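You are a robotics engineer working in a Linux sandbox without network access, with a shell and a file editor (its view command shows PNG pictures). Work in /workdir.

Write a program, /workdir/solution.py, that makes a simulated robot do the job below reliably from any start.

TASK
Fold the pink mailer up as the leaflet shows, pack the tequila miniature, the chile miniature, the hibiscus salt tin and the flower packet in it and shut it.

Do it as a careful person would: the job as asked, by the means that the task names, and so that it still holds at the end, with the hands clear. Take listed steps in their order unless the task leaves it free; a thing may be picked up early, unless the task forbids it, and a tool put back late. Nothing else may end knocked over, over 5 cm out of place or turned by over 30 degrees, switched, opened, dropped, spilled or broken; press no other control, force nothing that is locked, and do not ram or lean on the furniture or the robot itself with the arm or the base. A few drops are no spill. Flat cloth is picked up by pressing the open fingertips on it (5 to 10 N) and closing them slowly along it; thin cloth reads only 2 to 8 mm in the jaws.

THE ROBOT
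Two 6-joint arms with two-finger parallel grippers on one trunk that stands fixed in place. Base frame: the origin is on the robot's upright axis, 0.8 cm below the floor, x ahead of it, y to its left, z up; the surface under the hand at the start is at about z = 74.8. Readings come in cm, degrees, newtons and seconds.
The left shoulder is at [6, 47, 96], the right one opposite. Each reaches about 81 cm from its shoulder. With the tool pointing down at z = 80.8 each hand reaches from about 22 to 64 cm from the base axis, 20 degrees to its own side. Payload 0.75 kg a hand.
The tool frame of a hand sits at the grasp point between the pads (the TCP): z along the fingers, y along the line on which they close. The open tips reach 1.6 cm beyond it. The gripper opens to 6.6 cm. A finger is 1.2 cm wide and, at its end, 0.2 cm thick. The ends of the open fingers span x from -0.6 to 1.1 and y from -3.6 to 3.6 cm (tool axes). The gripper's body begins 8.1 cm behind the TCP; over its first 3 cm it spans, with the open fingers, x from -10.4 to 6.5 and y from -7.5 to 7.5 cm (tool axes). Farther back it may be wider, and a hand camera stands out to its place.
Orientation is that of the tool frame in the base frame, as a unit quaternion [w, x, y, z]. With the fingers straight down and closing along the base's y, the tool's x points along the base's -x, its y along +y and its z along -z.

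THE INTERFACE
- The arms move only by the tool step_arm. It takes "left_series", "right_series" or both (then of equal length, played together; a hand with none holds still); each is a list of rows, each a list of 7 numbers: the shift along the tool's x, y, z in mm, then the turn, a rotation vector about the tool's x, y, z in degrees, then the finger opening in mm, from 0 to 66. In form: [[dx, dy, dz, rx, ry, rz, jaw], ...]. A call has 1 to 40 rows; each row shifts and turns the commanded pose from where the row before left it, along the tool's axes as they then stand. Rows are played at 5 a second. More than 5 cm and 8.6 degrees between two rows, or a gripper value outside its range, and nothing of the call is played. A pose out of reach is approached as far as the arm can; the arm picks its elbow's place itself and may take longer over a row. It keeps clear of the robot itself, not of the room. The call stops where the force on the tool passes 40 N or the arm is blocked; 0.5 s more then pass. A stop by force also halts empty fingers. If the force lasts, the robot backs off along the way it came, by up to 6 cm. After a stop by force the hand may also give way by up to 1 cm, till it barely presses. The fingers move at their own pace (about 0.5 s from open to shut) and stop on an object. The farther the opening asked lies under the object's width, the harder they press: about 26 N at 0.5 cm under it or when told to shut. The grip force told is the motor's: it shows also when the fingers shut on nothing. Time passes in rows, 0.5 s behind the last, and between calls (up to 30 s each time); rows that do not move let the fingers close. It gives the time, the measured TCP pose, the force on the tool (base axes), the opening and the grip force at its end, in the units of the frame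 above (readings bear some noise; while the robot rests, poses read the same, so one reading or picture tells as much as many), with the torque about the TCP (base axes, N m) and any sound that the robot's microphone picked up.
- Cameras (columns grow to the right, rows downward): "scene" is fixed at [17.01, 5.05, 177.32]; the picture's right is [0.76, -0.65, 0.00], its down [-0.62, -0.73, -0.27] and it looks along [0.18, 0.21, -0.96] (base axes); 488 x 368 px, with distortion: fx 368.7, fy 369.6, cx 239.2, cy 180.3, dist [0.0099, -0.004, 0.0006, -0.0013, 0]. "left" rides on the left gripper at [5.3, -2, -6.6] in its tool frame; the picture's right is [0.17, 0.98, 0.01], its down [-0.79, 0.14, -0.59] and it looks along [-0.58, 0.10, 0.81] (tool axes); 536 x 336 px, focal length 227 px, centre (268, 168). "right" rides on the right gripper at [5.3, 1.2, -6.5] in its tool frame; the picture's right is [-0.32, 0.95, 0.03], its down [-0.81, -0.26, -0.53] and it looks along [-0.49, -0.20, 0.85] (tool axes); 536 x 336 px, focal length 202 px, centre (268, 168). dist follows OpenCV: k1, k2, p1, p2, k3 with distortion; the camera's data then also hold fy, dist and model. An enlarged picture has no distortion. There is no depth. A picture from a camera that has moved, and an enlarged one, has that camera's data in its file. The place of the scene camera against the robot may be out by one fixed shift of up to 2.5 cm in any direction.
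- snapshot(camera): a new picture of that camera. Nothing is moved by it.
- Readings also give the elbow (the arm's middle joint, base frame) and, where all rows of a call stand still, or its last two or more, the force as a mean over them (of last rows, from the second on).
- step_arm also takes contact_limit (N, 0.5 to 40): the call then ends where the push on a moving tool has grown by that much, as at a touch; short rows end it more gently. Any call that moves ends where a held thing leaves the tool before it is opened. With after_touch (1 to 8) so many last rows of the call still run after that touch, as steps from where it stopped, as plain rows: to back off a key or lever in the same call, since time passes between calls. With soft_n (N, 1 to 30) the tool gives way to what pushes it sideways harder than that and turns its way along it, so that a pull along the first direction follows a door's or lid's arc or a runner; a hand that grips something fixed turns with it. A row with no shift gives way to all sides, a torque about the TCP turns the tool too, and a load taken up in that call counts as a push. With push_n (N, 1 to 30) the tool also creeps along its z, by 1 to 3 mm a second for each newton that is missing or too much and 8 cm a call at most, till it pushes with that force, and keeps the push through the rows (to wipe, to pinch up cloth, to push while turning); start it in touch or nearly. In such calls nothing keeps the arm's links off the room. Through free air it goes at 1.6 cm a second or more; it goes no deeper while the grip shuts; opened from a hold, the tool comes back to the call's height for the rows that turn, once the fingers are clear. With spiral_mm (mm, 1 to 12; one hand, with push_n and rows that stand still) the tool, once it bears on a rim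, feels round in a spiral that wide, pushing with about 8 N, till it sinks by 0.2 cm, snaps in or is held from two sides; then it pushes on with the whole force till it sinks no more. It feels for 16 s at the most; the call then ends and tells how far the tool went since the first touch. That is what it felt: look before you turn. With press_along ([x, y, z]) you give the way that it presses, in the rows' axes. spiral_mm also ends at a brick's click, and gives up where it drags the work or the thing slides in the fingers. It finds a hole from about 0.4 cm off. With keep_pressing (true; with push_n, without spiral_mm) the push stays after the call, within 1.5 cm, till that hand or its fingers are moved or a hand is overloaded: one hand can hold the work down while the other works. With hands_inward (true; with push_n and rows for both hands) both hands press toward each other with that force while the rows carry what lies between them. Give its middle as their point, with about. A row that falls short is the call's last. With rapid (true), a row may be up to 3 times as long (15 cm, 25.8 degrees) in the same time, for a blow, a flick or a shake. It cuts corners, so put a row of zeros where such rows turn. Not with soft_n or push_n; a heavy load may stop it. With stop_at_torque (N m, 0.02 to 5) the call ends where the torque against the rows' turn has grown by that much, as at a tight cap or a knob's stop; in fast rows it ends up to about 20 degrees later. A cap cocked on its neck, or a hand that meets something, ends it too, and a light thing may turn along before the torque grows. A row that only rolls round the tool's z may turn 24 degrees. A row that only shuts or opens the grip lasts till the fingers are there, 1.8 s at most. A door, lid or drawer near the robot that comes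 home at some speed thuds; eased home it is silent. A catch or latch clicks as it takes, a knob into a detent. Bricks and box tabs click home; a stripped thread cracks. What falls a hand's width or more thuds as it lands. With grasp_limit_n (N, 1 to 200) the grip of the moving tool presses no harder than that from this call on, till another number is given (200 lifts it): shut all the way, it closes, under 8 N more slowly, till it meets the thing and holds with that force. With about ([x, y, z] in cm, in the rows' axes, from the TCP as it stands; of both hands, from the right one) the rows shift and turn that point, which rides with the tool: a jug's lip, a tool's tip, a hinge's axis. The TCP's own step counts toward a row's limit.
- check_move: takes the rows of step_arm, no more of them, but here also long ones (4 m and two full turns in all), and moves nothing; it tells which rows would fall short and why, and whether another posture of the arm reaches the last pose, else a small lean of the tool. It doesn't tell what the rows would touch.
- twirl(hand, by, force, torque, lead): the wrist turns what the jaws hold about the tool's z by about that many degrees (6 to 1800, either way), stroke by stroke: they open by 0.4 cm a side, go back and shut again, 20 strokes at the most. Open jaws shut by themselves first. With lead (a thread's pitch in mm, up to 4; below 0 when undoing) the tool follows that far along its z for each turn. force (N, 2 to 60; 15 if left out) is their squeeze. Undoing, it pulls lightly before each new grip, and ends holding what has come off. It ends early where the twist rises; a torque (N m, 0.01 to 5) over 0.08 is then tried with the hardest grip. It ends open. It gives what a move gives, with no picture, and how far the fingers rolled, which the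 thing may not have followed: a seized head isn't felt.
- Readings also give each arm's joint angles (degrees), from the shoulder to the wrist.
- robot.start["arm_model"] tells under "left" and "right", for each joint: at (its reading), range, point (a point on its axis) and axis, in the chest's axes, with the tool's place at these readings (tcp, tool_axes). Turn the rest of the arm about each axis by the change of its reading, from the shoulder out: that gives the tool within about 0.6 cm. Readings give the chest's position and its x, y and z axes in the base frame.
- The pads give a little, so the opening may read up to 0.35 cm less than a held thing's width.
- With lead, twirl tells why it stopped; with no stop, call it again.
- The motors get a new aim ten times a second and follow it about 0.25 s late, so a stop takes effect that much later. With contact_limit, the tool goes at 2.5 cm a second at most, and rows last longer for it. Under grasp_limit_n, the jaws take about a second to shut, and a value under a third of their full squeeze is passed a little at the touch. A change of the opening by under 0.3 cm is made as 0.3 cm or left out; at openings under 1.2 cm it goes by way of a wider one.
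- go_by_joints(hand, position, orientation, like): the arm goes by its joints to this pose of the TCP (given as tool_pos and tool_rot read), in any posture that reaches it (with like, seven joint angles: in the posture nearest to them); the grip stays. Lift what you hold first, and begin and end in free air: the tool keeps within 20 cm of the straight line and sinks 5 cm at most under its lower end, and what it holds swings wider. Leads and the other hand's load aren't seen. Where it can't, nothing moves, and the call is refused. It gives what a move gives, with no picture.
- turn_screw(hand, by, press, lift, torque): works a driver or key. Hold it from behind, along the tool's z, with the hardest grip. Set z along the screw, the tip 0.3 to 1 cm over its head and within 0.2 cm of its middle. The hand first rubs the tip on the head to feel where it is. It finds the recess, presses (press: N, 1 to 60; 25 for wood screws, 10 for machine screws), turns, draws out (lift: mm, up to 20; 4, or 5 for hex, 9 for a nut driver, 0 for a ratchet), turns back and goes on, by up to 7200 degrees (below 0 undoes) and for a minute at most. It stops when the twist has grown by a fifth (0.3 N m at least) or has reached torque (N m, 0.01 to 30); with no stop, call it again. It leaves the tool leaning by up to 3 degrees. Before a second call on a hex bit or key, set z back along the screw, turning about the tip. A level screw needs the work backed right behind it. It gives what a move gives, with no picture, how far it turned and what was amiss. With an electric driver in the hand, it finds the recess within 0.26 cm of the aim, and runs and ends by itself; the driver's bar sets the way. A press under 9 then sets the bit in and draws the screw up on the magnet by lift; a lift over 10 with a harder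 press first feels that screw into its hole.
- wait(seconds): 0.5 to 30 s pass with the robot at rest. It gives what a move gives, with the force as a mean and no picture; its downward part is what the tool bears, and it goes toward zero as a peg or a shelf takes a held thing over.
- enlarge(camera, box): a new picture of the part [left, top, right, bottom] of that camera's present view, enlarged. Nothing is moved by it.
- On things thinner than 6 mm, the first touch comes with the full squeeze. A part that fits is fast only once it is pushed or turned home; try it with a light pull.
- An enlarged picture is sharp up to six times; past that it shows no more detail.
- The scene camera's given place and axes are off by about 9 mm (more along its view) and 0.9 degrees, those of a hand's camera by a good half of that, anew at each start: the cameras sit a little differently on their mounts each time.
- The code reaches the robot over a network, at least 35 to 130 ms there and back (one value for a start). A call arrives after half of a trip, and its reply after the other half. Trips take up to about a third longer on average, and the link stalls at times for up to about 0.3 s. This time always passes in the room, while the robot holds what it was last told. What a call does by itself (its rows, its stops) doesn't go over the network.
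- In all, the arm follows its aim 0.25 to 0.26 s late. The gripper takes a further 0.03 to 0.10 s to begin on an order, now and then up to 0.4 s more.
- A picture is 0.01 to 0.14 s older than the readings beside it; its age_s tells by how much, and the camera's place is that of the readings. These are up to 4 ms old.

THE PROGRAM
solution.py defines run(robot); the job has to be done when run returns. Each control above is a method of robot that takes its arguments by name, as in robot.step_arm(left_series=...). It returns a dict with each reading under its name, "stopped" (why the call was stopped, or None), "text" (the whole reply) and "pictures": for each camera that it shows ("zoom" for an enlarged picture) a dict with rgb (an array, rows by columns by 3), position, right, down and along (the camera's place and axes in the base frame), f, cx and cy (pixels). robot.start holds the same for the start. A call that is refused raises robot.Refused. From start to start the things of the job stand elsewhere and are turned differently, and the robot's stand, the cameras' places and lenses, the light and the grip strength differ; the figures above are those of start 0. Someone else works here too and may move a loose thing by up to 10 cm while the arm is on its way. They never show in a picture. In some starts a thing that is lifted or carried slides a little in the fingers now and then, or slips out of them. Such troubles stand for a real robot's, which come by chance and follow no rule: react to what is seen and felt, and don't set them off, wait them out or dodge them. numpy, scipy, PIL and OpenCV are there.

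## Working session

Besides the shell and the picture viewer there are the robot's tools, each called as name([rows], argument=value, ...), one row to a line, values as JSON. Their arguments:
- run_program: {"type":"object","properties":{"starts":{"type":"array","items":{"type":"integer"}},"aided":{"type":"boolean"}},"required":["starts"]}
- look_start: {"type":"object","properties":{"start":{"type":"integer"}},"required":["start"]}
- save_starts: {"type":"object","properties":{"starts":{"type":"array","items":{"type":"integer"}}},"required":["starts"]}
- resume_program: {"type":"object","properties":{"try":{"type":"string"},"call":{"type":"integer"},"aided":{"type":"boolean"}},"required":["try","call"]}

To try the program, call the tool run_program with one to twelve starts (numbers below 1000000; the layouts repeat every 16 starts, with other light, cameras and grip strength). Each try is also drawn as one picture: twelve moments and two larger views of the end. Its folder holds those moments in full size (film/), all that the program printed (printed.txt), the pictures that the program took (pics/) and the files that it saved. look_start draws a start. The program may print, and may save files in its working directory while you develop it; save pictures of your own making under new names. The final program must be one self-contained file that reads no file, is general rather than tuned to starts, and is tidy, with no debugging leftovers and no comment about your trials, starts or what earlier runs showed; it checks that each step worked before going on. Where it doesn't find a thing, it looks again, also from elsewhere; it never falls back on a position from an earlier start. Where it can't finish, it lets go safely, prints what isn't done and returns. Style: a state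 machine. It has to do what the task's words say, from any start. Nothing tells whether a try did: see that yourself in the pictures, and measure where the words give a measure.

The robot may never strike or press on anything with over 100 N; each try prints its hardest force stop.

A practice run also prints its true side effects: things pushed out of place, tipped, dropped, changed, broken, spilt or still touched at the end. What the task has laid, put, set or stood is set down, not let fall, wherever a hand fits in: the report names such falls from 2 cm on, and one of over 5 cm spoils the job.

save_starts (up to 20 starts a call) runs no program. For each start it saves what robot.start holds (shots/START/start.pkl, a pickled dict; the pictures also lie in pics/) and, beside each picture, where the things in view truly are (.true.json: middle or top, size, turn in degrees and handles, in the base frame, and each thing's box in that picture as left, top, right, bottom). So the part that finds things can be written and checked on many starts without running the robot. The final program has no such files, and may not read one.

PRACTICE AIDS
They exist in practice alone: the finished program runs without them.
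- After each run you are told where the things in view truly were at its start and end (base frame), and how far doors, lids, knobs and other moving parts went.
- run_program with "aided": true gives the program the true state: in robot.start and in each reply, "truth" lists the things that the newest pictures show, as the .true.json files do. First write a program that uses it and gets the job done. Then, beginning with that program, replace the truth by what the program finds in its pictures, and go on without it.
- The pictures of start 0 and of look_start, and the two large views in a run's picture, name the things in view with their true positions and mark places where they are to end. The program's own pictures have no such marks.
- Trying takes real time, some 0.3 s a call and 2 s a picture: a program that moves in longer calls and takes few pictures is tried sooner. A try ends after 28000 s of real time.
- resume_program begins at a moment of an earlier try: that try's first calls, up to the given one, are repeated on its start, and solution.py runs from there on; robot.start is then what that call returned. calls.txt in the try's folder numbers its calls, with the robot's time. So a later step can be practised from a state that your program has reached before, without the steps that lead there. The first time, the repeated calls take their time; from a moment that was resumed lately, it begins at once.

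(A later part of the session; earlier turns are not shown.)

```bash
cd /workdir && cat src/32_room.py src/34_items.py src/40_hands.py src/50_job.py
```

```text
# ---------------------------------------------------------------- the room

class Room:
    """What stands about the table: blocks, each with a turn and a low and a high corner."""

    TRUNK = ((-20, -58, 77), (17.5, 58, 83.5))

    def __init__(self, turn=0, near=25, right=-21, left=58, leaflet=(0, (57, -99, 0), (199, 99, 105))):
        self.turn, self.near, self.right, self.left = turn, near, right, left
        blocks = [(0, *self.TRUNK), (turn, (-99, left, 0), (199, 199, 199)), (turn, (-99, -199, 0), (199, right, 85)), leaflet]
        self.axes = np.array([rot(Z * block[0]) for block in blocks])
        self.low, self.high = (np.array([block[i] for block in blocks], float)[:, None] for i in (1, 2))

    def distances(self, points):
        local = points @ self.axes
        beyond = np.maximum(self.low - local, local - self.high)
        return (norm(np.maximum(beyond, 0), axis=2) + np.minimum(beyond.max(2), 0)).min(0)

    def inland(self, points):
        """How far behind the table's near edge the points lie."""
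        return points @ rot(Z * self.turn)[:, 0] - self.near


def map_room(views, box):
    """The table's edges and the leaflet, from where the views show bare table."""
    grid = lattice(np.arange(6, 80, 0.5), np.arange(-36, 72, 0.5), box.place[2, 3] - CARD)
    bare = box.distances(grid.reshape(-1, 3)).min(0).reshape(grid.shape[:2]) < 1
    blank = bare.copy()
    for view in views:
        seen = sample(cv2.blur(view.tones, (3, 3)), view.pixels(grid))
        bare |= view.shows(grid) & (seen[..., 1] < 0.1) & (seen[..., 0] > -0.45)
    bare = cv2.morphologyEx(bare.astype(np.uint8), cv2.MORPH_OPEN, np.ones((4, 4)))
    labels = cv2.connectedComponents(bare, connectivity=4)[1]
    bare = labels == np.median(labels[blank])
    top = grid[bare & ~blank & (grid[..., 0] < 58)]

    def edges(turn):
        x, y, _ = (top @ rot(Z * turn)).T
        return np.percentile(x, 0.5) - 0.4, np.percentile(y, 0.5) - 0.5, np.percentile(y, 99.5) + 0.5

    turn = min(np.arange(-10, 10.1, 0.5), key=lambda turn: vec(*edges(turn)) @ [-1, -1, 1])
    near, right, left = edges(turn)
    y = (grid @ rot(Z * turn))[..., 1]
    filled = ~bare & (grid[..., 0] > 50) & (y > right + 4) & (y < left - 4)
    filled = cv2.morphologyEx(filled.astype(np.uint8), cv2.MORPH_OPEN, np.ones((3, 25)))
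    foot = np.array([grid[column.argmax(), j] for j, column in enumerate(filled.T) if column.any()])
    if len(foot) < 20:
        return Room(turn, near, right, left, (0, (75, -99, 0), (199, 99, 105)))

    def on_line(lean):
        x = foot @ rot(Z * lean)[:, 0]
        return abs(x - np.percentile(x, 15)) < 0.7

    lean = max(np.arange(-20, 20.1, 0.5), key=lambda lean: on_line(lean).sum())
    x, y, _ = (foot[on_line(lean)] @ rot(Z * lean)).T
    return Room(turn, near, right, left, (lean, (np.median(x) - 0.3, y.min() - 1, 0), (199, y.max() + 1, 105)))


# ---------------------------------------------------------------- the things to pack

class Item:
    """A thing to pack. Its frame lies under its middle, with x along its length.

    Its look is a list of patches (from x, to x, half width or None if round, tones)."""

    HEIGHT = 1.85

    def __init__(self, name, length, width, squeeze, look):
        self.name, self.length, self.width, self.squeeze, self.look = name, length, width, squeeze, look
        self.round = length == width
        self.place, self.loose = None, False

    def distances(self, points, place=None):
        local = abs(apply(inv(self.place if place is None else place), points))
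        if self.round:
            local[:, 0], local[:, 1] = norm(local[:, :2], axis=1), 0
        return norm(np.maximum(local - [self.length / 2, self.width / 2, self.HEIGHT], 0), axis=1)

    def grasps(self, lean, cant):
        """Tip poses in its frame; the hand leans away from its camera and is canted to one jaw."""
        return [pose((0, 0, 0.5 + abs(cant) / 40), pointing(turn, 90 - lean, 180) @ rot(X * cant)) for turn in range(0, 360, 30 if self.round else 180)]

    def drawing(self, yaw, step):
        """Its tones from above, and the area that is compared."""
        count = 2 * math.ceil((self.length / 2 + 1.5) / step) + 1
        ticks = (np.arange(3 * count) - (3 * count - 1) / 2) * step / 3
        x, y, _ = (lattice(ticks, ticks, 0) @ rot(Z * yaw)).transpose(2, 0, 1)
        image = np.zeros((*x.shape, 4), np.float32)
        for low, high, half, tone in self.look:
            along = abs(x - (low + high) / 2)
            out = np.hypot(along, y) - (high - low) / 2 if half is None else np.maximum(along - (high - low) / 2, abs(y) - half)
            image[out < 0, :3], image[out < 1.2, 3] = tone, 1
        image = cv2.resize(image, (count, count), interpolation=cv2.INTER_AREA)
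        return image[..., :3].copy(), image[..., 3].copy()

    def match(self, views, frame, reach, step, yaws, box=None):
        """Its likeliest pose within reach of a frame, and the likeness there (1 at best). The box hides what is behind it."""
        ticks = [step * np.arange(-n, n + 1) for n in np.ceil((vec(*reach) + self.length / 2 + 1.5) / step)]
        grid = apply(frame, lattice(*ticks, self.HEIGHT - 0.2))
        sums = np.zeros((*grid.shape[:2], 5), np.float32)
        for view in views:
            at, rays = view.pixels(grid), grid - view.eye
            seen = sample(view.tones, at)
            weight = view.shows(grid) * (rays @ frame[:3, 2] / norm(rays, axis=2)) ** 4
            if box is not None:
                weight *= 1 - sample(cv2.dilate(view.shadow(box), np.ones((5, 5))), at)
            else:
                seen[(abs(seen[..., 1] - CARD_REDNESS) < 0.2) & (abs(seen[..., 2] - 0.15) < 0.15)] = 0
            wide = 5 / step
            seen[..., 0] -= cv2.GaussianBlur(weight * seen[..., 0], (0, 0), wide) / (cv2.GaussianBlur(weight, (0, 0), wide) + 1e-6)
            sums += weight[..., None] * np.dstack([seen, (seen ** 2).sum(2), np.ones(weight.shape)])
        sums /= sums[..., 4:] + 0.01
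        image, energy, weight = sums[..., :3].copy(), sums[..., 3].copy(), sums[..., 4].copy()
        best = (0, frame)
        for yaw in yaws[:1] if self.round else yaws:
            drawing, area = self.drawing(yaw, step)
            own = (drawing ** 2).sum(2)
            both, theirs, shown = (cv2.matchTemplate(a, b, cv2.TM_CCORR) for a, b in ((image, drawing), (energy, area), (weight, own)))
            likeness = 2 * both / (theirs + np.maximum(shown, 0.55 * own.sum()))
            i, j = np.unravel_index(likeness.argmax(), likeness.shape)
            if likeness[i, j] > best[0]:
                best = (likeness[i, j], frame @ flat_pose(ticks[0][i + len(area) // 2], ticks[1][j + len(area) // 2], 0, yaw))
        return best

    def find(self, views, frame, reach, box=None):
        _, rough = self.match(views, frame, reach, 0.4, np.arange(0, 360, 15), box)
        return self.match(views, rough, (0.8, 0.8), 0.1, np.arange(-10, 11, 2), box)


def things():
    cap = (2.9, 4.25, 0.75, (-0.08, 0.42, -0.8))
    return [Item('tequila miniature', 8.3, 4.0, 12, [(-4.1, 2.2, 2, (-0.06, 0, 0.03)), (-3.25, 1.45, 1.6, (0.01, -0.44, 0.1)), cap]),
            Item('chile miniature', 8.3, 4.0, 12, [(-4.1, 2.2, 2, (-0.27, 0.5, -0.05)), (-3.25, 1.45, 1.6, (-0.03, 0.48, -0.15)), cap]),
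            Item('hibiscus salt tin', 4.85, 4.85, 8, [(-2.4, 2.4, None, (0.29, 0.27, 0.06))]),
            Item('flower packet', 6.4, 4.4, 5, [(-3.2, 3.2, 2.2, (0, 0.95, 0.32)), (-0.6, 1.8, None, (0.25, 0.45, 0.1))])]


# ---------------------------------------------------------------- moving about the mailer

def pointing(azimuth, elevation, roll):
    """A tool that points along azimuth and down by elevation; with no roll its jaws are level."""
    return rot(Z * azimuth) @ rot(Y * (elevation - 90)) @ DOWN @ rot(Z * roll)


class Hands(Body):
    """Moves in the mailer's frame.

    A key is (x, y, z, azimuth, elevation, roll, opening) and maybe a force to push with.
    It is written for the right hand and mirrored for the left."""

    def other(self, arm):
        return self.left if arm is self.right else self.right

    def gaps(self, arm, q, jaw):
        """The room between each ball of the arm and each kind of obstacle."""
        centres, radii = arm.balls(q, jaw)
        other = self.other(arm)
        theirs, their_radii = other.balls(other.goal, other.jaw)
        gaps = {'hand': (norm(centres[:, None] - theirs, axis=2) - their_radii).min(1),
                'own arm': np.r_[(norm(centres[:-LIMBS, None] - arm.stem(q), axis=2) - STEM).min(1), np.full(LIMBS, 99)],
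                'mailer': self.box.distances(centres).min(0), 'table': centres[:, 2] - self.table}
        gaps['room'] = self.room.distances(centres)
        for item in self.items:
            if item.loose:
                gaps[item.name] = item.distances(centres)
        return {name: gap - radii for name, gap in gaps.items()}

    def clearance(self, arm, q, jaw):
        return min(gap.min() for gap in self.gaps(arm, q, jaw).values())

    def route(self, arm, q, jaw):
        """Rows to the joint angles q that keep clear of everything known."""
        ends = (arm.goal, q)
        spare = [min(2.5, self.clearance(arm, end, jaw)) - 0.3 for end in ends]

        def length(way):
            return abs(np.diff(way, axis=0) * [1.2, 1.2, 1, 0.5, 0.5, 0.4]).max(1)

        def lack(way):
            marks = np.r_[0, np.cumsum(length(way) + 1e-6)]
            worst = 0
            for s in np.arange(1, marks[-1], 2.0):
                at = vec(*(np.interp(s, marks, joint) for joint in np.transpose(way)))
                wanted = min(2.5, spare[0] + 0.1 * s, spare[1] + 0.1 * (marks[-1] - s))
                worst = max(worst, wanted - self.clearance(arm, at, jaw), 0.03 * (min(12, abs(q[4]), abs(arm.goal[4])) - abs(at[4])))
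                if worst > best[0]:
                    break
            return worst

        def exits(end):
            T = arm.chain.fk(end)
            home = unit((arm.shoulder - T[:3, 3]) * [1, 1, 0])
            tries = [arm.chain.ik(shifted(T, by), end) for by in (5 * Z, -6 * T[:3, 2], 12 * Z, -14 * T[:3, 2], 8 * Z + 10 * home, 22 * Z + 5 * home)]
            return [[]] + [[at] for at, miss in tries if miss < 1]

        middles = [[], [REST[arm.hand]], [np.r_[REST[arm.hand][:5], (arm.goal[5] + q[5]) / 2]],
                   [np.r_[REST[arm.hand][:5], arm.goal[5]], np.r_[REST[arm.hand][:5], q[5]]]]
        outs, ins = exits(arm.goal), exits(q)
        best = (np.inf, None)
        for way in sorted(([arm.goal] + a + m + b + [q] for a in outs for m in middles for b in ins), key=lambda way: length(way).sum()):
            best = min(best, (lack(way), way), key=lambda pair: pair[0])
            if best[0] == 0:
                break
        if best[0] > 2:
            raise Trouble('the %s hand finds no clear way' % arm.hand)
        rows = []
        for at in best[1][1:]:
            rows = arm.swing(at, jaw, rows)
        return rows

    def travel(self, arm, T, jaw=None):
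        q = arm.solve(T)
        if q is None:
            raise Trouble('the %s hand cannot reach %s' % (arm.hand, np.round(T[:3, 3], 1)))
        self.play({arm: self.route(arm, q, arm.jaw if jaw is None else jaw)})

    def park(self, arm):
        self.play({arm: self.route(arm, np.r_[REST[arm.hand][:5], arm.goal[5]], arm.jaw)})

    def place_of(self, arm, key, finger=0):
        """The tip pose of a key; finger -1 or 1 puts the tip of that finger (by the tool's y) on its point."""
        x, y, z, azimuth, elevation, roll, jaw = key[:7]
        R = pointing(90 + arm.side * (azimuth - 90), elevation, arm.side * roll)
        return self.box.place @ pose((arm.side * x, y, z), R) @ pose(-Y * arm.side * finger * (jaw / 2 + 0.2))

    def tip_of(self, arm, finger=0):
        """Where a fingertip is, in the axes of the keys."""
        return apply(inv(self.box.place) @ arm.tip, Y * arm.side * finger * (arm.opening / 2 + 0.2)) * [arm.side, 1, 1]

    def go(self, arm, key, finger=0):
        self.travel(arm, self.place_of(arm, key, finger), key[6])

    def rows(self, arm, keys, finger=0, step=1.0):
        keys = np.array([(*key, 0, 0, 0)[:10] for key in keys], float)
        axes = self.box.place[:3, :3] * [arm.side, 1, 1]
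        rows = arm.line([self.place_of(arm, keys[0], finger)], keys[0, 6], step, push=axes @ keys[0, 7:])
        for a, b in zip(keys, keys[1:]):
            count = max(1, math.ceil(max(norm(b[:3] - a[:3]) / step, abs(b[3:6] - a[3:6]).max() / 6, abs(b[6] - a[6]) / 0.7)))
            for key in np.linspace(a, b, count + 1)[1:]:
                rows = arm.line([self.place_of(arm, key, finger)], key[6], 3 * step, 8, rows, axes @ key[7:])
        return rows

    def trace(self, arm, *keys, finger=0, step=1.0, **options):
        """Lead a fingertip through keys."""
        self.play({arm: self.rows(arm, keys, finger, step)}, **options)

    def hold(self, arm, x, y, attitude, force=17, jaw=6.0):
        """Press the flat card onto the table with both fingertips."""
        self.go(arm, (x, y, 2, *attitude, jaw))
        self.trace(arm, (x, y, 0.5, *attitude, jaw))
        self.settle(arm)
        self.trace(arm, *[(x, y, 0.1, *attitude, jaw, 0, 0, -f) for f in (2, 4, 4, 4, force / 2, force)], step=0.2)

    def let_go(self, arm, up=2.0):
        self.move(arm, arm.aim, arm.aim, shifted(arm.aim, up * Z))

    def scoop(self, arm, crease, length, attitude, jaw=0, angle=55, force=8):
        """Bend up a flat panel by pushing on its cut edge with a fingertip, first on the table and then along its arc."""
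        azimuth, finger = attitude[0], -np.sign(attitude[2]) * (jaw > 0)
        way = vec(cos(azimuth), sin(azimuth), 0)
        edge = vec(*crease, 0) - length * way

        def key(inward, z, push=0, press=0):
            return (*(edge + inward * way + z * Z), *attitude, jaw, *(push * way - press * Z))

        def tip():
            p = self.tip_of(arm, finger) - edge
            return vec(p @ way, p[2])

        self.go(arm, key(-0.6, 2), finger)
        self.trace(arm, key(-0.55, 0.4), finger=finger)
        self.settle(arm)
        for depth in (-0.3, -0.45, -0.6):
            self.trace(arm, key(-0.5, depth), finger=finger, step=0.2)
            note('  land', tip())
            if tip()[1] < -0.1:
                break
        for ease in (0, 0.1, 0.2, 0.3):
            self.trace(arm, key(0, depth + ease, 5 + 8 * ease, 2), finger=finger)
            note('  edge', tip())
            if tip()[0] > -0.15:
                break
        self.trace(arm, key(0, depth, 5, 7), finger=finger)
        note('  seat', tip())
        rise = [key(length * (1 - cos(a)), length * sin(a) - CARD, force * cos(a), force * sin(a)) for a in np.linspace(0, angle, 10)[1:]]
        self.trace(arm, key(0, depth, force, 4), *rise, finger=finger, step=0.7)
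        note('  up', tip(), norm(tip() - [length, 0]) - length)
        self.trace(arm, rise[-1][:7], key(0, length * sin(angle) - 1), key(-1.5, 3), finger=finger)


def behind(crease, azimuth, length, radius, angle, face=0, lift=0.3):
    """Where a fingertip is that pushes a panel, creased on the table, toward azimuth.

    Up to the slope of the finger's face the panel's edge rests on that face; from there on the tip touches."""
    way, steep = vec(cos(azimuth), sin(azimuth), 0), max(angle, face)

    def out(a):
        return sin(a) * Z - cos(a) * way

    return vec(*crease, -CARD / 2) + length * out(angle) - (length - radius) * out(steep) + lift * out(steep - 90)


# ---------------------------------------------------------------- the job

PACKING_LEANS = [(12, 0), (4, 0), (12, 6), (12, -6)]
ALL_LEANS = [(lean, cant) for cant in (0, 8, -8) for lean in (0, 12, -12, 22, -22, 32, -32)]


class Job(Hands):
    """The state machine: each state does one step, checks it and names the next."""

    def survey(self):
        """Find the blank and use it to calibrate both arms and all three cameras."""
        self.items, self.room = things(), Room()
        self.rest()
        scene = self.picture('scene')
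        camera = camera_pose(scene)
        seen, agree, _ = fit_blank(scene, inv(camera) @ search_blank(scene, camera, 74.6))
        rough = camera @ seen
        blank = flat_pose(*rough[:2, 3], 74.6, heading(rough[:3, 0]))
        note('scene', agree, untwist(blank))
        views = []
        for arm in self.arms:
            lags = []
            self.box, self.table = Mailer(blank), blank[2, 3] - CARD
            for q in viewpoints(arm, self.robot.start['pictures'][arm.hand], blank, 9, lambda q: self.clearance(arm, q, 6.6) > 3):
                rows = self.route(arm, q, arm.jaw)
                before = rows[-3][0] if len(rows) > 2 else arm.goal
                self.play({arm: rows + rows[-1:]})
                lags.append((np.sign(q - before) * (abs(q - before) > 0.4), arm.goal - arm.offset + arm.bias + arm.lead * arm.play - arm.q))
                picture = self.picture(arm.hand)
                camera = arm.camera(picture)
                fits = [fit_blank(picture, inv(camera) @ guess) for guess in (blank, search_blank(picture, camera, blank[2, 3], blank))]
                T, agree, info = max(fits, key=lambda fit: fit[1])
                if agree >= 60:
                    views.append((arm, arm.q, picture, T, info))
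            for j in range(6):
                rows = np.array([(abs(way[j]), way[j], abs(way[j]) * lag[j]) for way, lag in lags] + [(1, 0, arm.bias[j]), (0, 2, 2 * arm.play[j])])
                arm.bias[j], play = np.linalg.lstsq(rows[:, :2], rows[:, 2], rcond=None)[0]
                arm.play[j] = max(0.1, play)
            self.park(arm)
            blank, worst = calibrate(self.arms, views, blank)
        note('cal', untwist(blank), worst.round(1))
        self.scene_fix = blank @ inv(rough)
        self.box, self.table = Mailer(blank), blank[2, 3] - CARD
        return 'next'

    def reaches(self, arm, G, jaw, rise):
        """How much room the hand has at G and on its way down to it; -9 out of reach."""
        q, room = arm.solve(shifted(G, rise * Z)), 3
        if q is None:
            return -9
        for z in (rise, rise / 2, 0):
            q, miss = arm.chain.ik(shifted(G, z * Z), q)
            if miss > 0.05 or q[4] < 15 or q[2] < 20 or abs(q[5]) > 166:
                return -9
            gaps = self.gaps(arm, q, jaw)
            room = min(room, *(gap.min() * (1 if name in ('room', 'own arm', 'hand') else 4) for name, gap in gaps.items() if name != 'table'),
                       4 * gaps['table'][24:].min())
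        return room

    def best_grasp(self, arm, item, leans, place=None):
        item.loose, place = False, item.place if place is None else place
        options = [(self.reaches(arm, place @ G, 6.6, 6) - 0.3 * i / len(leans), G) for i, lean in enumerate(leans) for G in item.grasps([lean])]
        item.loose = True
        return max(options, key=lambda option: option[0])
```

```bash
cd /workdir && cat dev/hooks.py dev/common.py dev/lib.py mk.sh dry.py out.sh sheet.py
```

```text
# ---- development only
import pickle, os, time, traceback, glob
np.set_printoptions(precision=2,suppress=True,linewidth=220)
_OUT=None; LOG=[]; DRY=False
def note(*a):
    global _OUT
    if _OUT is None: _OUT=open('out.txt','w')
    print(*[round(x,2) if isinstance(x,float) else x for x in a],file=_OUT,flush=True)
class Spy:
    def __init__(s,robot): s.r=robot; s.start=robot.start; s.Refused=robot.Refused; s.n=0; s.truth={}; s.fresh={}; s.clock=0; s.tag=''; s.job=None; s.eat(robot.start)
    def eat(s,r):
        s.clock=r.get('clock',s.clock); s.fresh={t['name'].replace('pink mailer ',''):t for t in r.get('truth') or []}; s.truth.update(s.fresh)
    def __getattr__(s,name):
        def call(**k):
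            s.n+=1; r=getattr(s.r,name)(**k); s.eat(r)
            for l in r['text'].split('\n'):
                if not l.startswith(('left','right','clock','chest','stops so','hardest')) and name not in('snapshot','enlarge','check_move') : note('   >>',s.n,l)
            for c,p in (r.get('pictures') or {}).items():
                j=s.job; cam=k.get('camera',c)
                LOG.append(dict(tag=f'{s.tag} #{s.n}',cam=cam,pic=p,truth=dict(s.fresh),box=(j.box.place,dict(j.box.angles)) if hasattr(j,'box') else None,fix=getattr(j,'scene_fix',None),
                   arms={a.hand:dict(q=a.q+a.offset,tip=a.tip,opening=a.opening,camera=a.camera(p) if a.hand==cam else None) for a in j.arms}))
            return r
        return call
def short(n): return ''.join(w[0] for w in n.split()).upper() if n!='lid' else 'LID'
def angles(j): return ' '.join(f"{short(n)}={t['now']:.0f}" for n,t in sorted(j.robot.fresh.items()) if 'now' in t and abs(t['now'])>=1)
def state(j,tag=''):
    B=inv(j.box.place); t=j.robot.fresh.get('pink mailer')
    note(f'[{j.robot.n} {j.robot.clock:.0f}s] {tag}:',*[f"{a.hand[0]} {apply(B,a.tip[:3,3]).round(1)} e{(B[:3,:3]@(a.tip[:3,3]-a.aim[:3,3])).round(1)}" for a in j.arms if abs(a.goal-REST[a.hand]).max()>8],'|',angles(j),'|',*((t['centre'],t['yaw'],t['tilt']) if t else ()))
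def peek(j,tag,cams=('scene',),at=(0,3,4),half=25):
    old=j.robot.tag; j.robot.tag=tag; fresh={}
    for c in cams:
        if c=='scene':
            sc=j.robot.start['pictures']['scene']; C=inv(j.scene_fix@camera_pose(sc)); p=apply(C@j.box.place,at); u=pixels(sc,p); w=half*sc['f']/p[2]
            j.robot.enlarge(camera='scene',box=[int(v) for v in np.clip([u[0]-w,u[1]-w*.75,u[0]+w,u[1]+w*.75],0,[488,368,488,368])])
        else: j.robot.snapshot(camera=c)
        fresh.update(j.robot.fresh)
    j.robot.fresh=fresh; state(j,tag); j.robot.tag=old
def keep(j,name):
    d=dict(j.__dict__); r=d.pop('robot'); arms=[dict(a.__dict__,chain=None) for a in d.pop('arms')]; d.pop('left'); d.pop('right'); d['box']=(j.box.place,j.box.angles); d['items']=[i.__dict__ for i in j.items]; d['room']=j.room.__dict__
    pickle.dump((d,arms,r.start,name),open(f'ck_{r.n}.pkl','wb')); note(f'=== {name} at call {r.n}, {r.clock:.0f}s, cpu {time.process_time():.0f}')
def restore(robot,path):
    d,arms,start,name=pickle.load(open(path,'rb')); now=robot.start; robot.start=start; robot.n=int(path.split('_')[-1][:-4])
    j=Job(robot); j.__dict__.update(d); j.box=Mailer(*j.box) if isinstance(j.box,tuple) else Mailer(j.box)
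    j.room=Room([]); j.room.__dict__.update(d['room']); j.items=things()
    for i,s in zip(j.items,d['items']): i.__dict__.update(s)
    for a,s in zip(j.arms,arms): s.pop('chain'); a.__dict__.update(s)
    return j,name
def run(robot):
    robot=Spy(robot)
    try:
        j,name=restore(robot,RESUME) if RESUME else (Job(robot),'survey')
        robot.job=j; experiment(j,name)
    except Exception: note(traceback.format_exc())
    finally:
        for e in LOG: e['pic']=dict(e['pic'])
        pickle.dump(LOG,open('log.pkl','wb')); pickle.dump(MOT,open('mot.pkl','wb'))
PIV={'front wall':(0,-5.9),'back wall':(0,5.9),'left outer wall':(-9.87,0),'right outer wall':(9.87,0)}
FLAT={'left wall top':(-15.93,0),'right wall top':(15.93,0),'left inner wall':(-16.62,0),'right inner wall':(16.62,0)}
def true_box(T):
    m=T['pink mailer']; P=[((0,0),m['centre'])]+[(p,T[n]['pivot']) for n,p in PIV.items() if n in T]
    P+=[(p,T[n]['pivot']) for n,p in FLAT.items() if n in T and T[n]['pivot'][2]<m['centre'][2]+.6]
    ax=[(n,heading(T[n]['axis'])) for n in T if 'axis' in T[n] and (n in PIV or n in FLAT or n in('lid','tuck flap'))]
    def f(x):
        B=flat_pose(x[0],x[1],0,x[2])
        return np.r_[np.concatenate([(apply(B,(*a,0))-b)[:2] for a,b in P])/.03,(x[2]-m['yaw'])/.3,[wrap(x[2]-h,90)/.3 for n,h in ax[:1]]]
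    x=least_squares(f,[*m['centre'][:2],m['yaw']]).x
    return flat_pose(x[0],x[1],0,x[2])
def see_truth(j,tag='see',cams=('scene',)):
    peek(j,tag,cams); T=true_box(j.robot.fresh)
    if not hasattr(j,'bridge'): j.bridge=j.box.place@inv(T)
    j.box=j.box.moved(j.bridge@T).bent({n:t['now'] for n,t in j.robot.fresh.items() if 'now' in t})
def closeup(j,arm,finger,tag,half=26):
    if DRY: return
    p=j.robot.start['pictures'][arm.hand]; u=pixels(p,apply(inv(arm.mount@twist(arm.mount_error)),Y*arm.side*finger*(arm.opening/2+.2)))
    j.robot.tag=tag; j.robot.enlarge(camera=arm.hand,box=[int(v) for v in (u[0]-half*1.4,u[1]-half,u[0]+half*1.4,u[1]+half)])

MOT=[]
_take=Body.take
def take(self,reply):
    q0=[a.q for a in self.arms]; _take(self,reply)
    MOT.append([dict(n=self.robot.n,q0=p,q=a.q,cmd=a.chain.ik(a.told@Chain.TIP,a.q)[0],goal=a.goal-a.offset,lead=a.lead,bias=a.bias,play=a.play,push=a.push,force=a.force,torque=reply[a.hand+'_torque']) for a,p in zip(self.arms,q0)])
Body.take=take
def look(j,angles={},tag='see',cams=('scene',)):
    j.box=j.box.bent(angles); see_truth(j,tag,cams)
Job.look=look
def span(a,b,step=6): return np.linspace(a,b,math.ceil(abs(b-a)/step)+1)
def shift_item(j,arm,name,to):
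    if DRY: return
    j.robot.snapshot(camera='scene'); t=j.robot.truth[name]; p=apply(j.bridge,(*t['centre'][:2],0)); yaw=t['yaw']+heading(j.bridge[:3,0])
    if t['size'][0]<t['size'][1]: yaw+=90
    def G(x,y,z,yaw): return pose((x,y,j.table+z),pointing(yaw,90,0))
    yaw=wrap(yaw-30,180)+30; yaw2=yaw+wrap(to[2]-yaw,180)
    j.travel(arm,G(*p[:2],3.5,yaw),6.6); j.move(arm,G(*p[:2],.35,yaw)); j.grip(arm,0,grasp_limit_n=7); note(name,arm.opening)
    if arm.opening<1: j.grip(arm,6.6,grasp_limit_n=200); j.move(arm,shifted(arm.aim,4*Z)); return
    j.move(arm,G(*p[:2],1.3,yaw),G(*to[:2],1.3,yaw2),G(*to[:2],.35,yaw2)); j.grip(arm,6.6,grasp_limit_n=200); j.move(arm,G(*to[:2],4,yaw2))
def slot_grip(j,a,y,roll):
    K=lambda x,z,F=0,jaw=0:(x,y,z,0,90,roll,jaw,0,0,-F)
    j.go(a,K(9.2,2))
    for x in (9.2,9.1,9.3,9.15,9.25,9,9.4):
        j.trace(a,K(x,.9),K(x,.4),step=.4); j.settle(a); j.trace(a,K(x,.2),K(x,-.15,2),K(x,-.15,5),step=.3); p=j.tip_of(a)
        j.grip(a,1.3); note('tap',p,a.opening,j.tip_of(a)); closeup(j,a,0,'tap')
        if a.opening<.7: return
        j.let_go(a,1); j.look()
    raise Trouble('no slot')
def carry(j,a,to):
    B=j.box.place; turn=wrap(to[2]-heading(B[:3,0])); G=inv(B)@shifted(a.tip,.25*Z)
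    j.move(a,*[flat_pose(*(B[:2,3]+(vec(*to[:2])-B[:2,3])*t),B[2,3],heading(B[:3,0])+turn*t)@G for t in np.linspace(0,1,9)],step=1.2,turn=4)
    j.box=j.box.moved(flat_pose(*to[:2],B[2,3],to[2])); j.look(tag='carried')
def experiment(j,name):
    name=globals().get('FIRST') or name
    while 's_'+name in globals():
        name=globals()['s_'+name](j); keep(j,name)

import glob,pickle,json,sys,time
exec(''.join(open(f).read() for f in sorted(glob.glob('/workdir/src/*.py'))))
np.set_printoptions(precision=2,suppress=True,linewidth=200)
def start(n): return pickle.load(open(f'/workdir/shots/{n}/start.pkl','rb'))
def truth(n):
    out={}
    for f in glob.glob(f'/workdir/shots/{n}/pics/*.true.json'):
        d=json.load(open(f)); d=d if isinstance(d,list) else d.get('things',d)
        out.update({t['name']:t for t in d})
    return out
def rundir(a):
    a=str(a)
    if a.startswith('last'): return sorted(glob.glob('/workdir/runs/*'))[-1+int(a[4:] or 0)]
    return sorted(glob.glob(f'/workdir/runs/{int(a):03d}_*' if a.isdigit() else f'/workdir/runs/{a}'))[0]
def log(a): return pickle.load(open(rundir(a)+'/log.pkl','rb'))
def bgr(p,g=.75): return np.ascontiguousarray((255*(p['rgb'][...,::-1]/255.)**g).astype(np.uint8))
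def sheet(ims,cols,out='/workdir/v/a.png'):
    h=max(i.shape[0] for i in ims); w=max(i.shape[1] for i in ims)
    ims=[cv2.copyMakeBorder(i,0,h-i.shape[0],0,w-i.shape[1],0) for i in ims]
    while len(ims)%cols: ims.append(ims[0]*0)
    cv2.imwrite(out,np.vstack([np.hstack(ims[r:r+cols]) for r in range(0,len(ims),cols)]))
def ck(a,n=None):
    f=sorted(glob.glob(rundir(a)+'/ck_*.pkl'),key=lambda p:int(p.split('_')[-1][:-4])); return pickle.load(open(f[-1] if n is None else rundir(a)+f'/ck_{n}.pkl','rb'))
def cam_of(e): return e['fix']@camera_pose(e['pic']) if e['cam']=='scene' else e['arms'][e['cam']]['camera']
class Rb: pass
def rig(run):
    d,arms,st,_=ck(run); r=Rb(); r.start=st; j=Job(r)
    for a,s in zip(j.arms,arms): s.pop('chain'); a.__dict__.update(s)
    j.table=d['table']; j.d=d; return j
def view_of(j,e):
    B=[a.balls(e['arms'][a.hand]['q'],e['arms'][a.hand]['opening']) for a in j.arms]
    return View(e['pic'],cam_of(e),j.tone[e['cam']],np.vstack([b[0] for b in B]),np.concatenate([b[1] for b in B]))
#!/bin/bash
# mk.sh experiment.py [run call]
cd /workdir; { cat src/*.py dev/hooks.py dev/common.py dev/$1; if [ -n "$2" ]; then echo "RESUME='$(ls -d /workdir/runs/$2*)/ck_$3.pkl'"; else echo "RESUME=None"; fi; } > solution.py; python3 -m py_compile solution.py
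#!/usr/bin/env python3
# dry run of solution.py from its checkpoint, no physics: prints clearances per call
import sys,types
src=open('/workdir/solution.py').read(); exec(src)
QUIET='-q' in sys.argv
def note(*a):
    if '-n' in sys.argv: print('   ',*a)
def peek(*a,**k): pass
see_truth=state=peek
def keep(j,name): print('==',name)
DRY=True
class R:
    start={}; n=0; clock=0; fresh={}; truth={}; tag=''
    def wait(s,**k): pass
    def snapshot(s,**k): pass
def part(i): return 'tip' if i<24 and i%6<2 else 'fing' if i<24 else 'rail' if i<34 else 'brkt' if i<37 else 'motor' if i<39 else 'cam' if i<41 else 'arm'
def play(self,plan,**o):
    f=sys._getframe(1); who=f.f_code.co_name
    while f.f_code.co_name in('trace','move','travel','go','grip','park'): f=f.f_back
    for arm,rows in plan.items():
        G=[self.gaps(arm,q,jw) for q,jw,_ in rows]; Q=np.array([r[0] for r in rows]); msg=[]
        for k in G[0]:
            g=np.array([x[k] for x in G])
            if k in('mailer','table') and who not in('travel','park'): g[:,[i for i in range(24) if i%6<(2 if k=='table' else 4)]]=9
            r,i=np.unravel_index(g.argmin(),g.shape)
            if g[r,i]<(1.0 if k!='table' else .3): msg.append(f'{k}:{part(i)} {g[r,i]:.1f}@{r}')
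        if abs(Q[:,4]).min()<14: msg.append(f'q5 {abs(Q[:,4]).min():.0f}')
        if Q[:,2].min()<35: msg.append(f'elbow {Q[:,2].min():.0f}')
        R.clock+=.6+.2*len(rows)
        if msg or not QUIET: print(f'{f.f_code.co_name}:{f.f_lineno} {who} {arm.hand[0]} n={len(rows)}',Q[-1].round().astype(int),*msg)
        arm.goal,arm.jaw,arm.push=rows[-1]; arm.q=arm.goal-arm.offset; arm.opening=arm.jaw
Body.play=play
j,name=restore(R(),RESUME); experiment(j,name); print('time',R.clock,'cpu',time.process_time())
#!/bin/bash
cd /workdir; d=$(ls -d runs/* | tail -1); echo $d $(date +%H:%M); tail -n ${1:-200} $d/out.txt | cut -c1-260
#!/usr/bin/env python3
# usage: sheet.py RUNDIR|last[-n] indices(a:b,c) cols width
import sys,glob,pickle,cv2,numpy as np
def rundir(a):
    if a.startswith('last'): return sorted(glob.glob('/workdir/runs/*'))[-1+int(a[4:] or 0)]
    return glob.glob(f'/workdir/runs/{int(a):03d}_*')[0]
if __name__=='__main__':
    d=rundir(sys.argv[1]); L=pickle.load(open(d+'/log.pkl','rb'))
    idx=[]
    for s in sys.argv[2].split(','):
        if ':' in s: idx+=list(range(len(L)))[slice(*[int(x) if x else None for x in s.split(':')])]
        elif s.lstrip('-').isdigit(): idx.append(int(s)%len(L))
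        else: idx+=[i for i,e in enumerate(L) if s in e['tag']+' '+e['cam']]
    cols=int(sys.argv[3]); w=int(sys.argv[4]); h=int(w*.72)
    ims=[]
    for i in idx:
        im=L[i]['pic']['rgb'][...,::-1]; im=(255*(im/255.)**.75).astype(np.uint8)
        k=min(w/im.shape[1],h/im.shape[0]); im=cv2.resize(im,None,fx=k,fy=k,interpolation=cv2.INTER_AREA if k<1 else cv2.INTER_CUBIC)
        o=np.zeros((h,w,3),np.uint8); o[:im.shape[0],:im.shape[1]]=im[:h,:w]
        cv2.putText(o,f"{i} {L[i]['cam'][0]} {L[i]['tag']}",(3,13),0,.45,(0,255,255),1); ims.append(o)
    while len(ims)%cols: ims.append(ims[0]*0)
    cv2.imwrite(sys.argv[5] if len(sys.argv)>5 else '/workdir/v/a.png',np.vstack([np.hstack(ims[r:r+cols]) for r in range(0,len(ims),cols)]))
    print(d,len(L))
```

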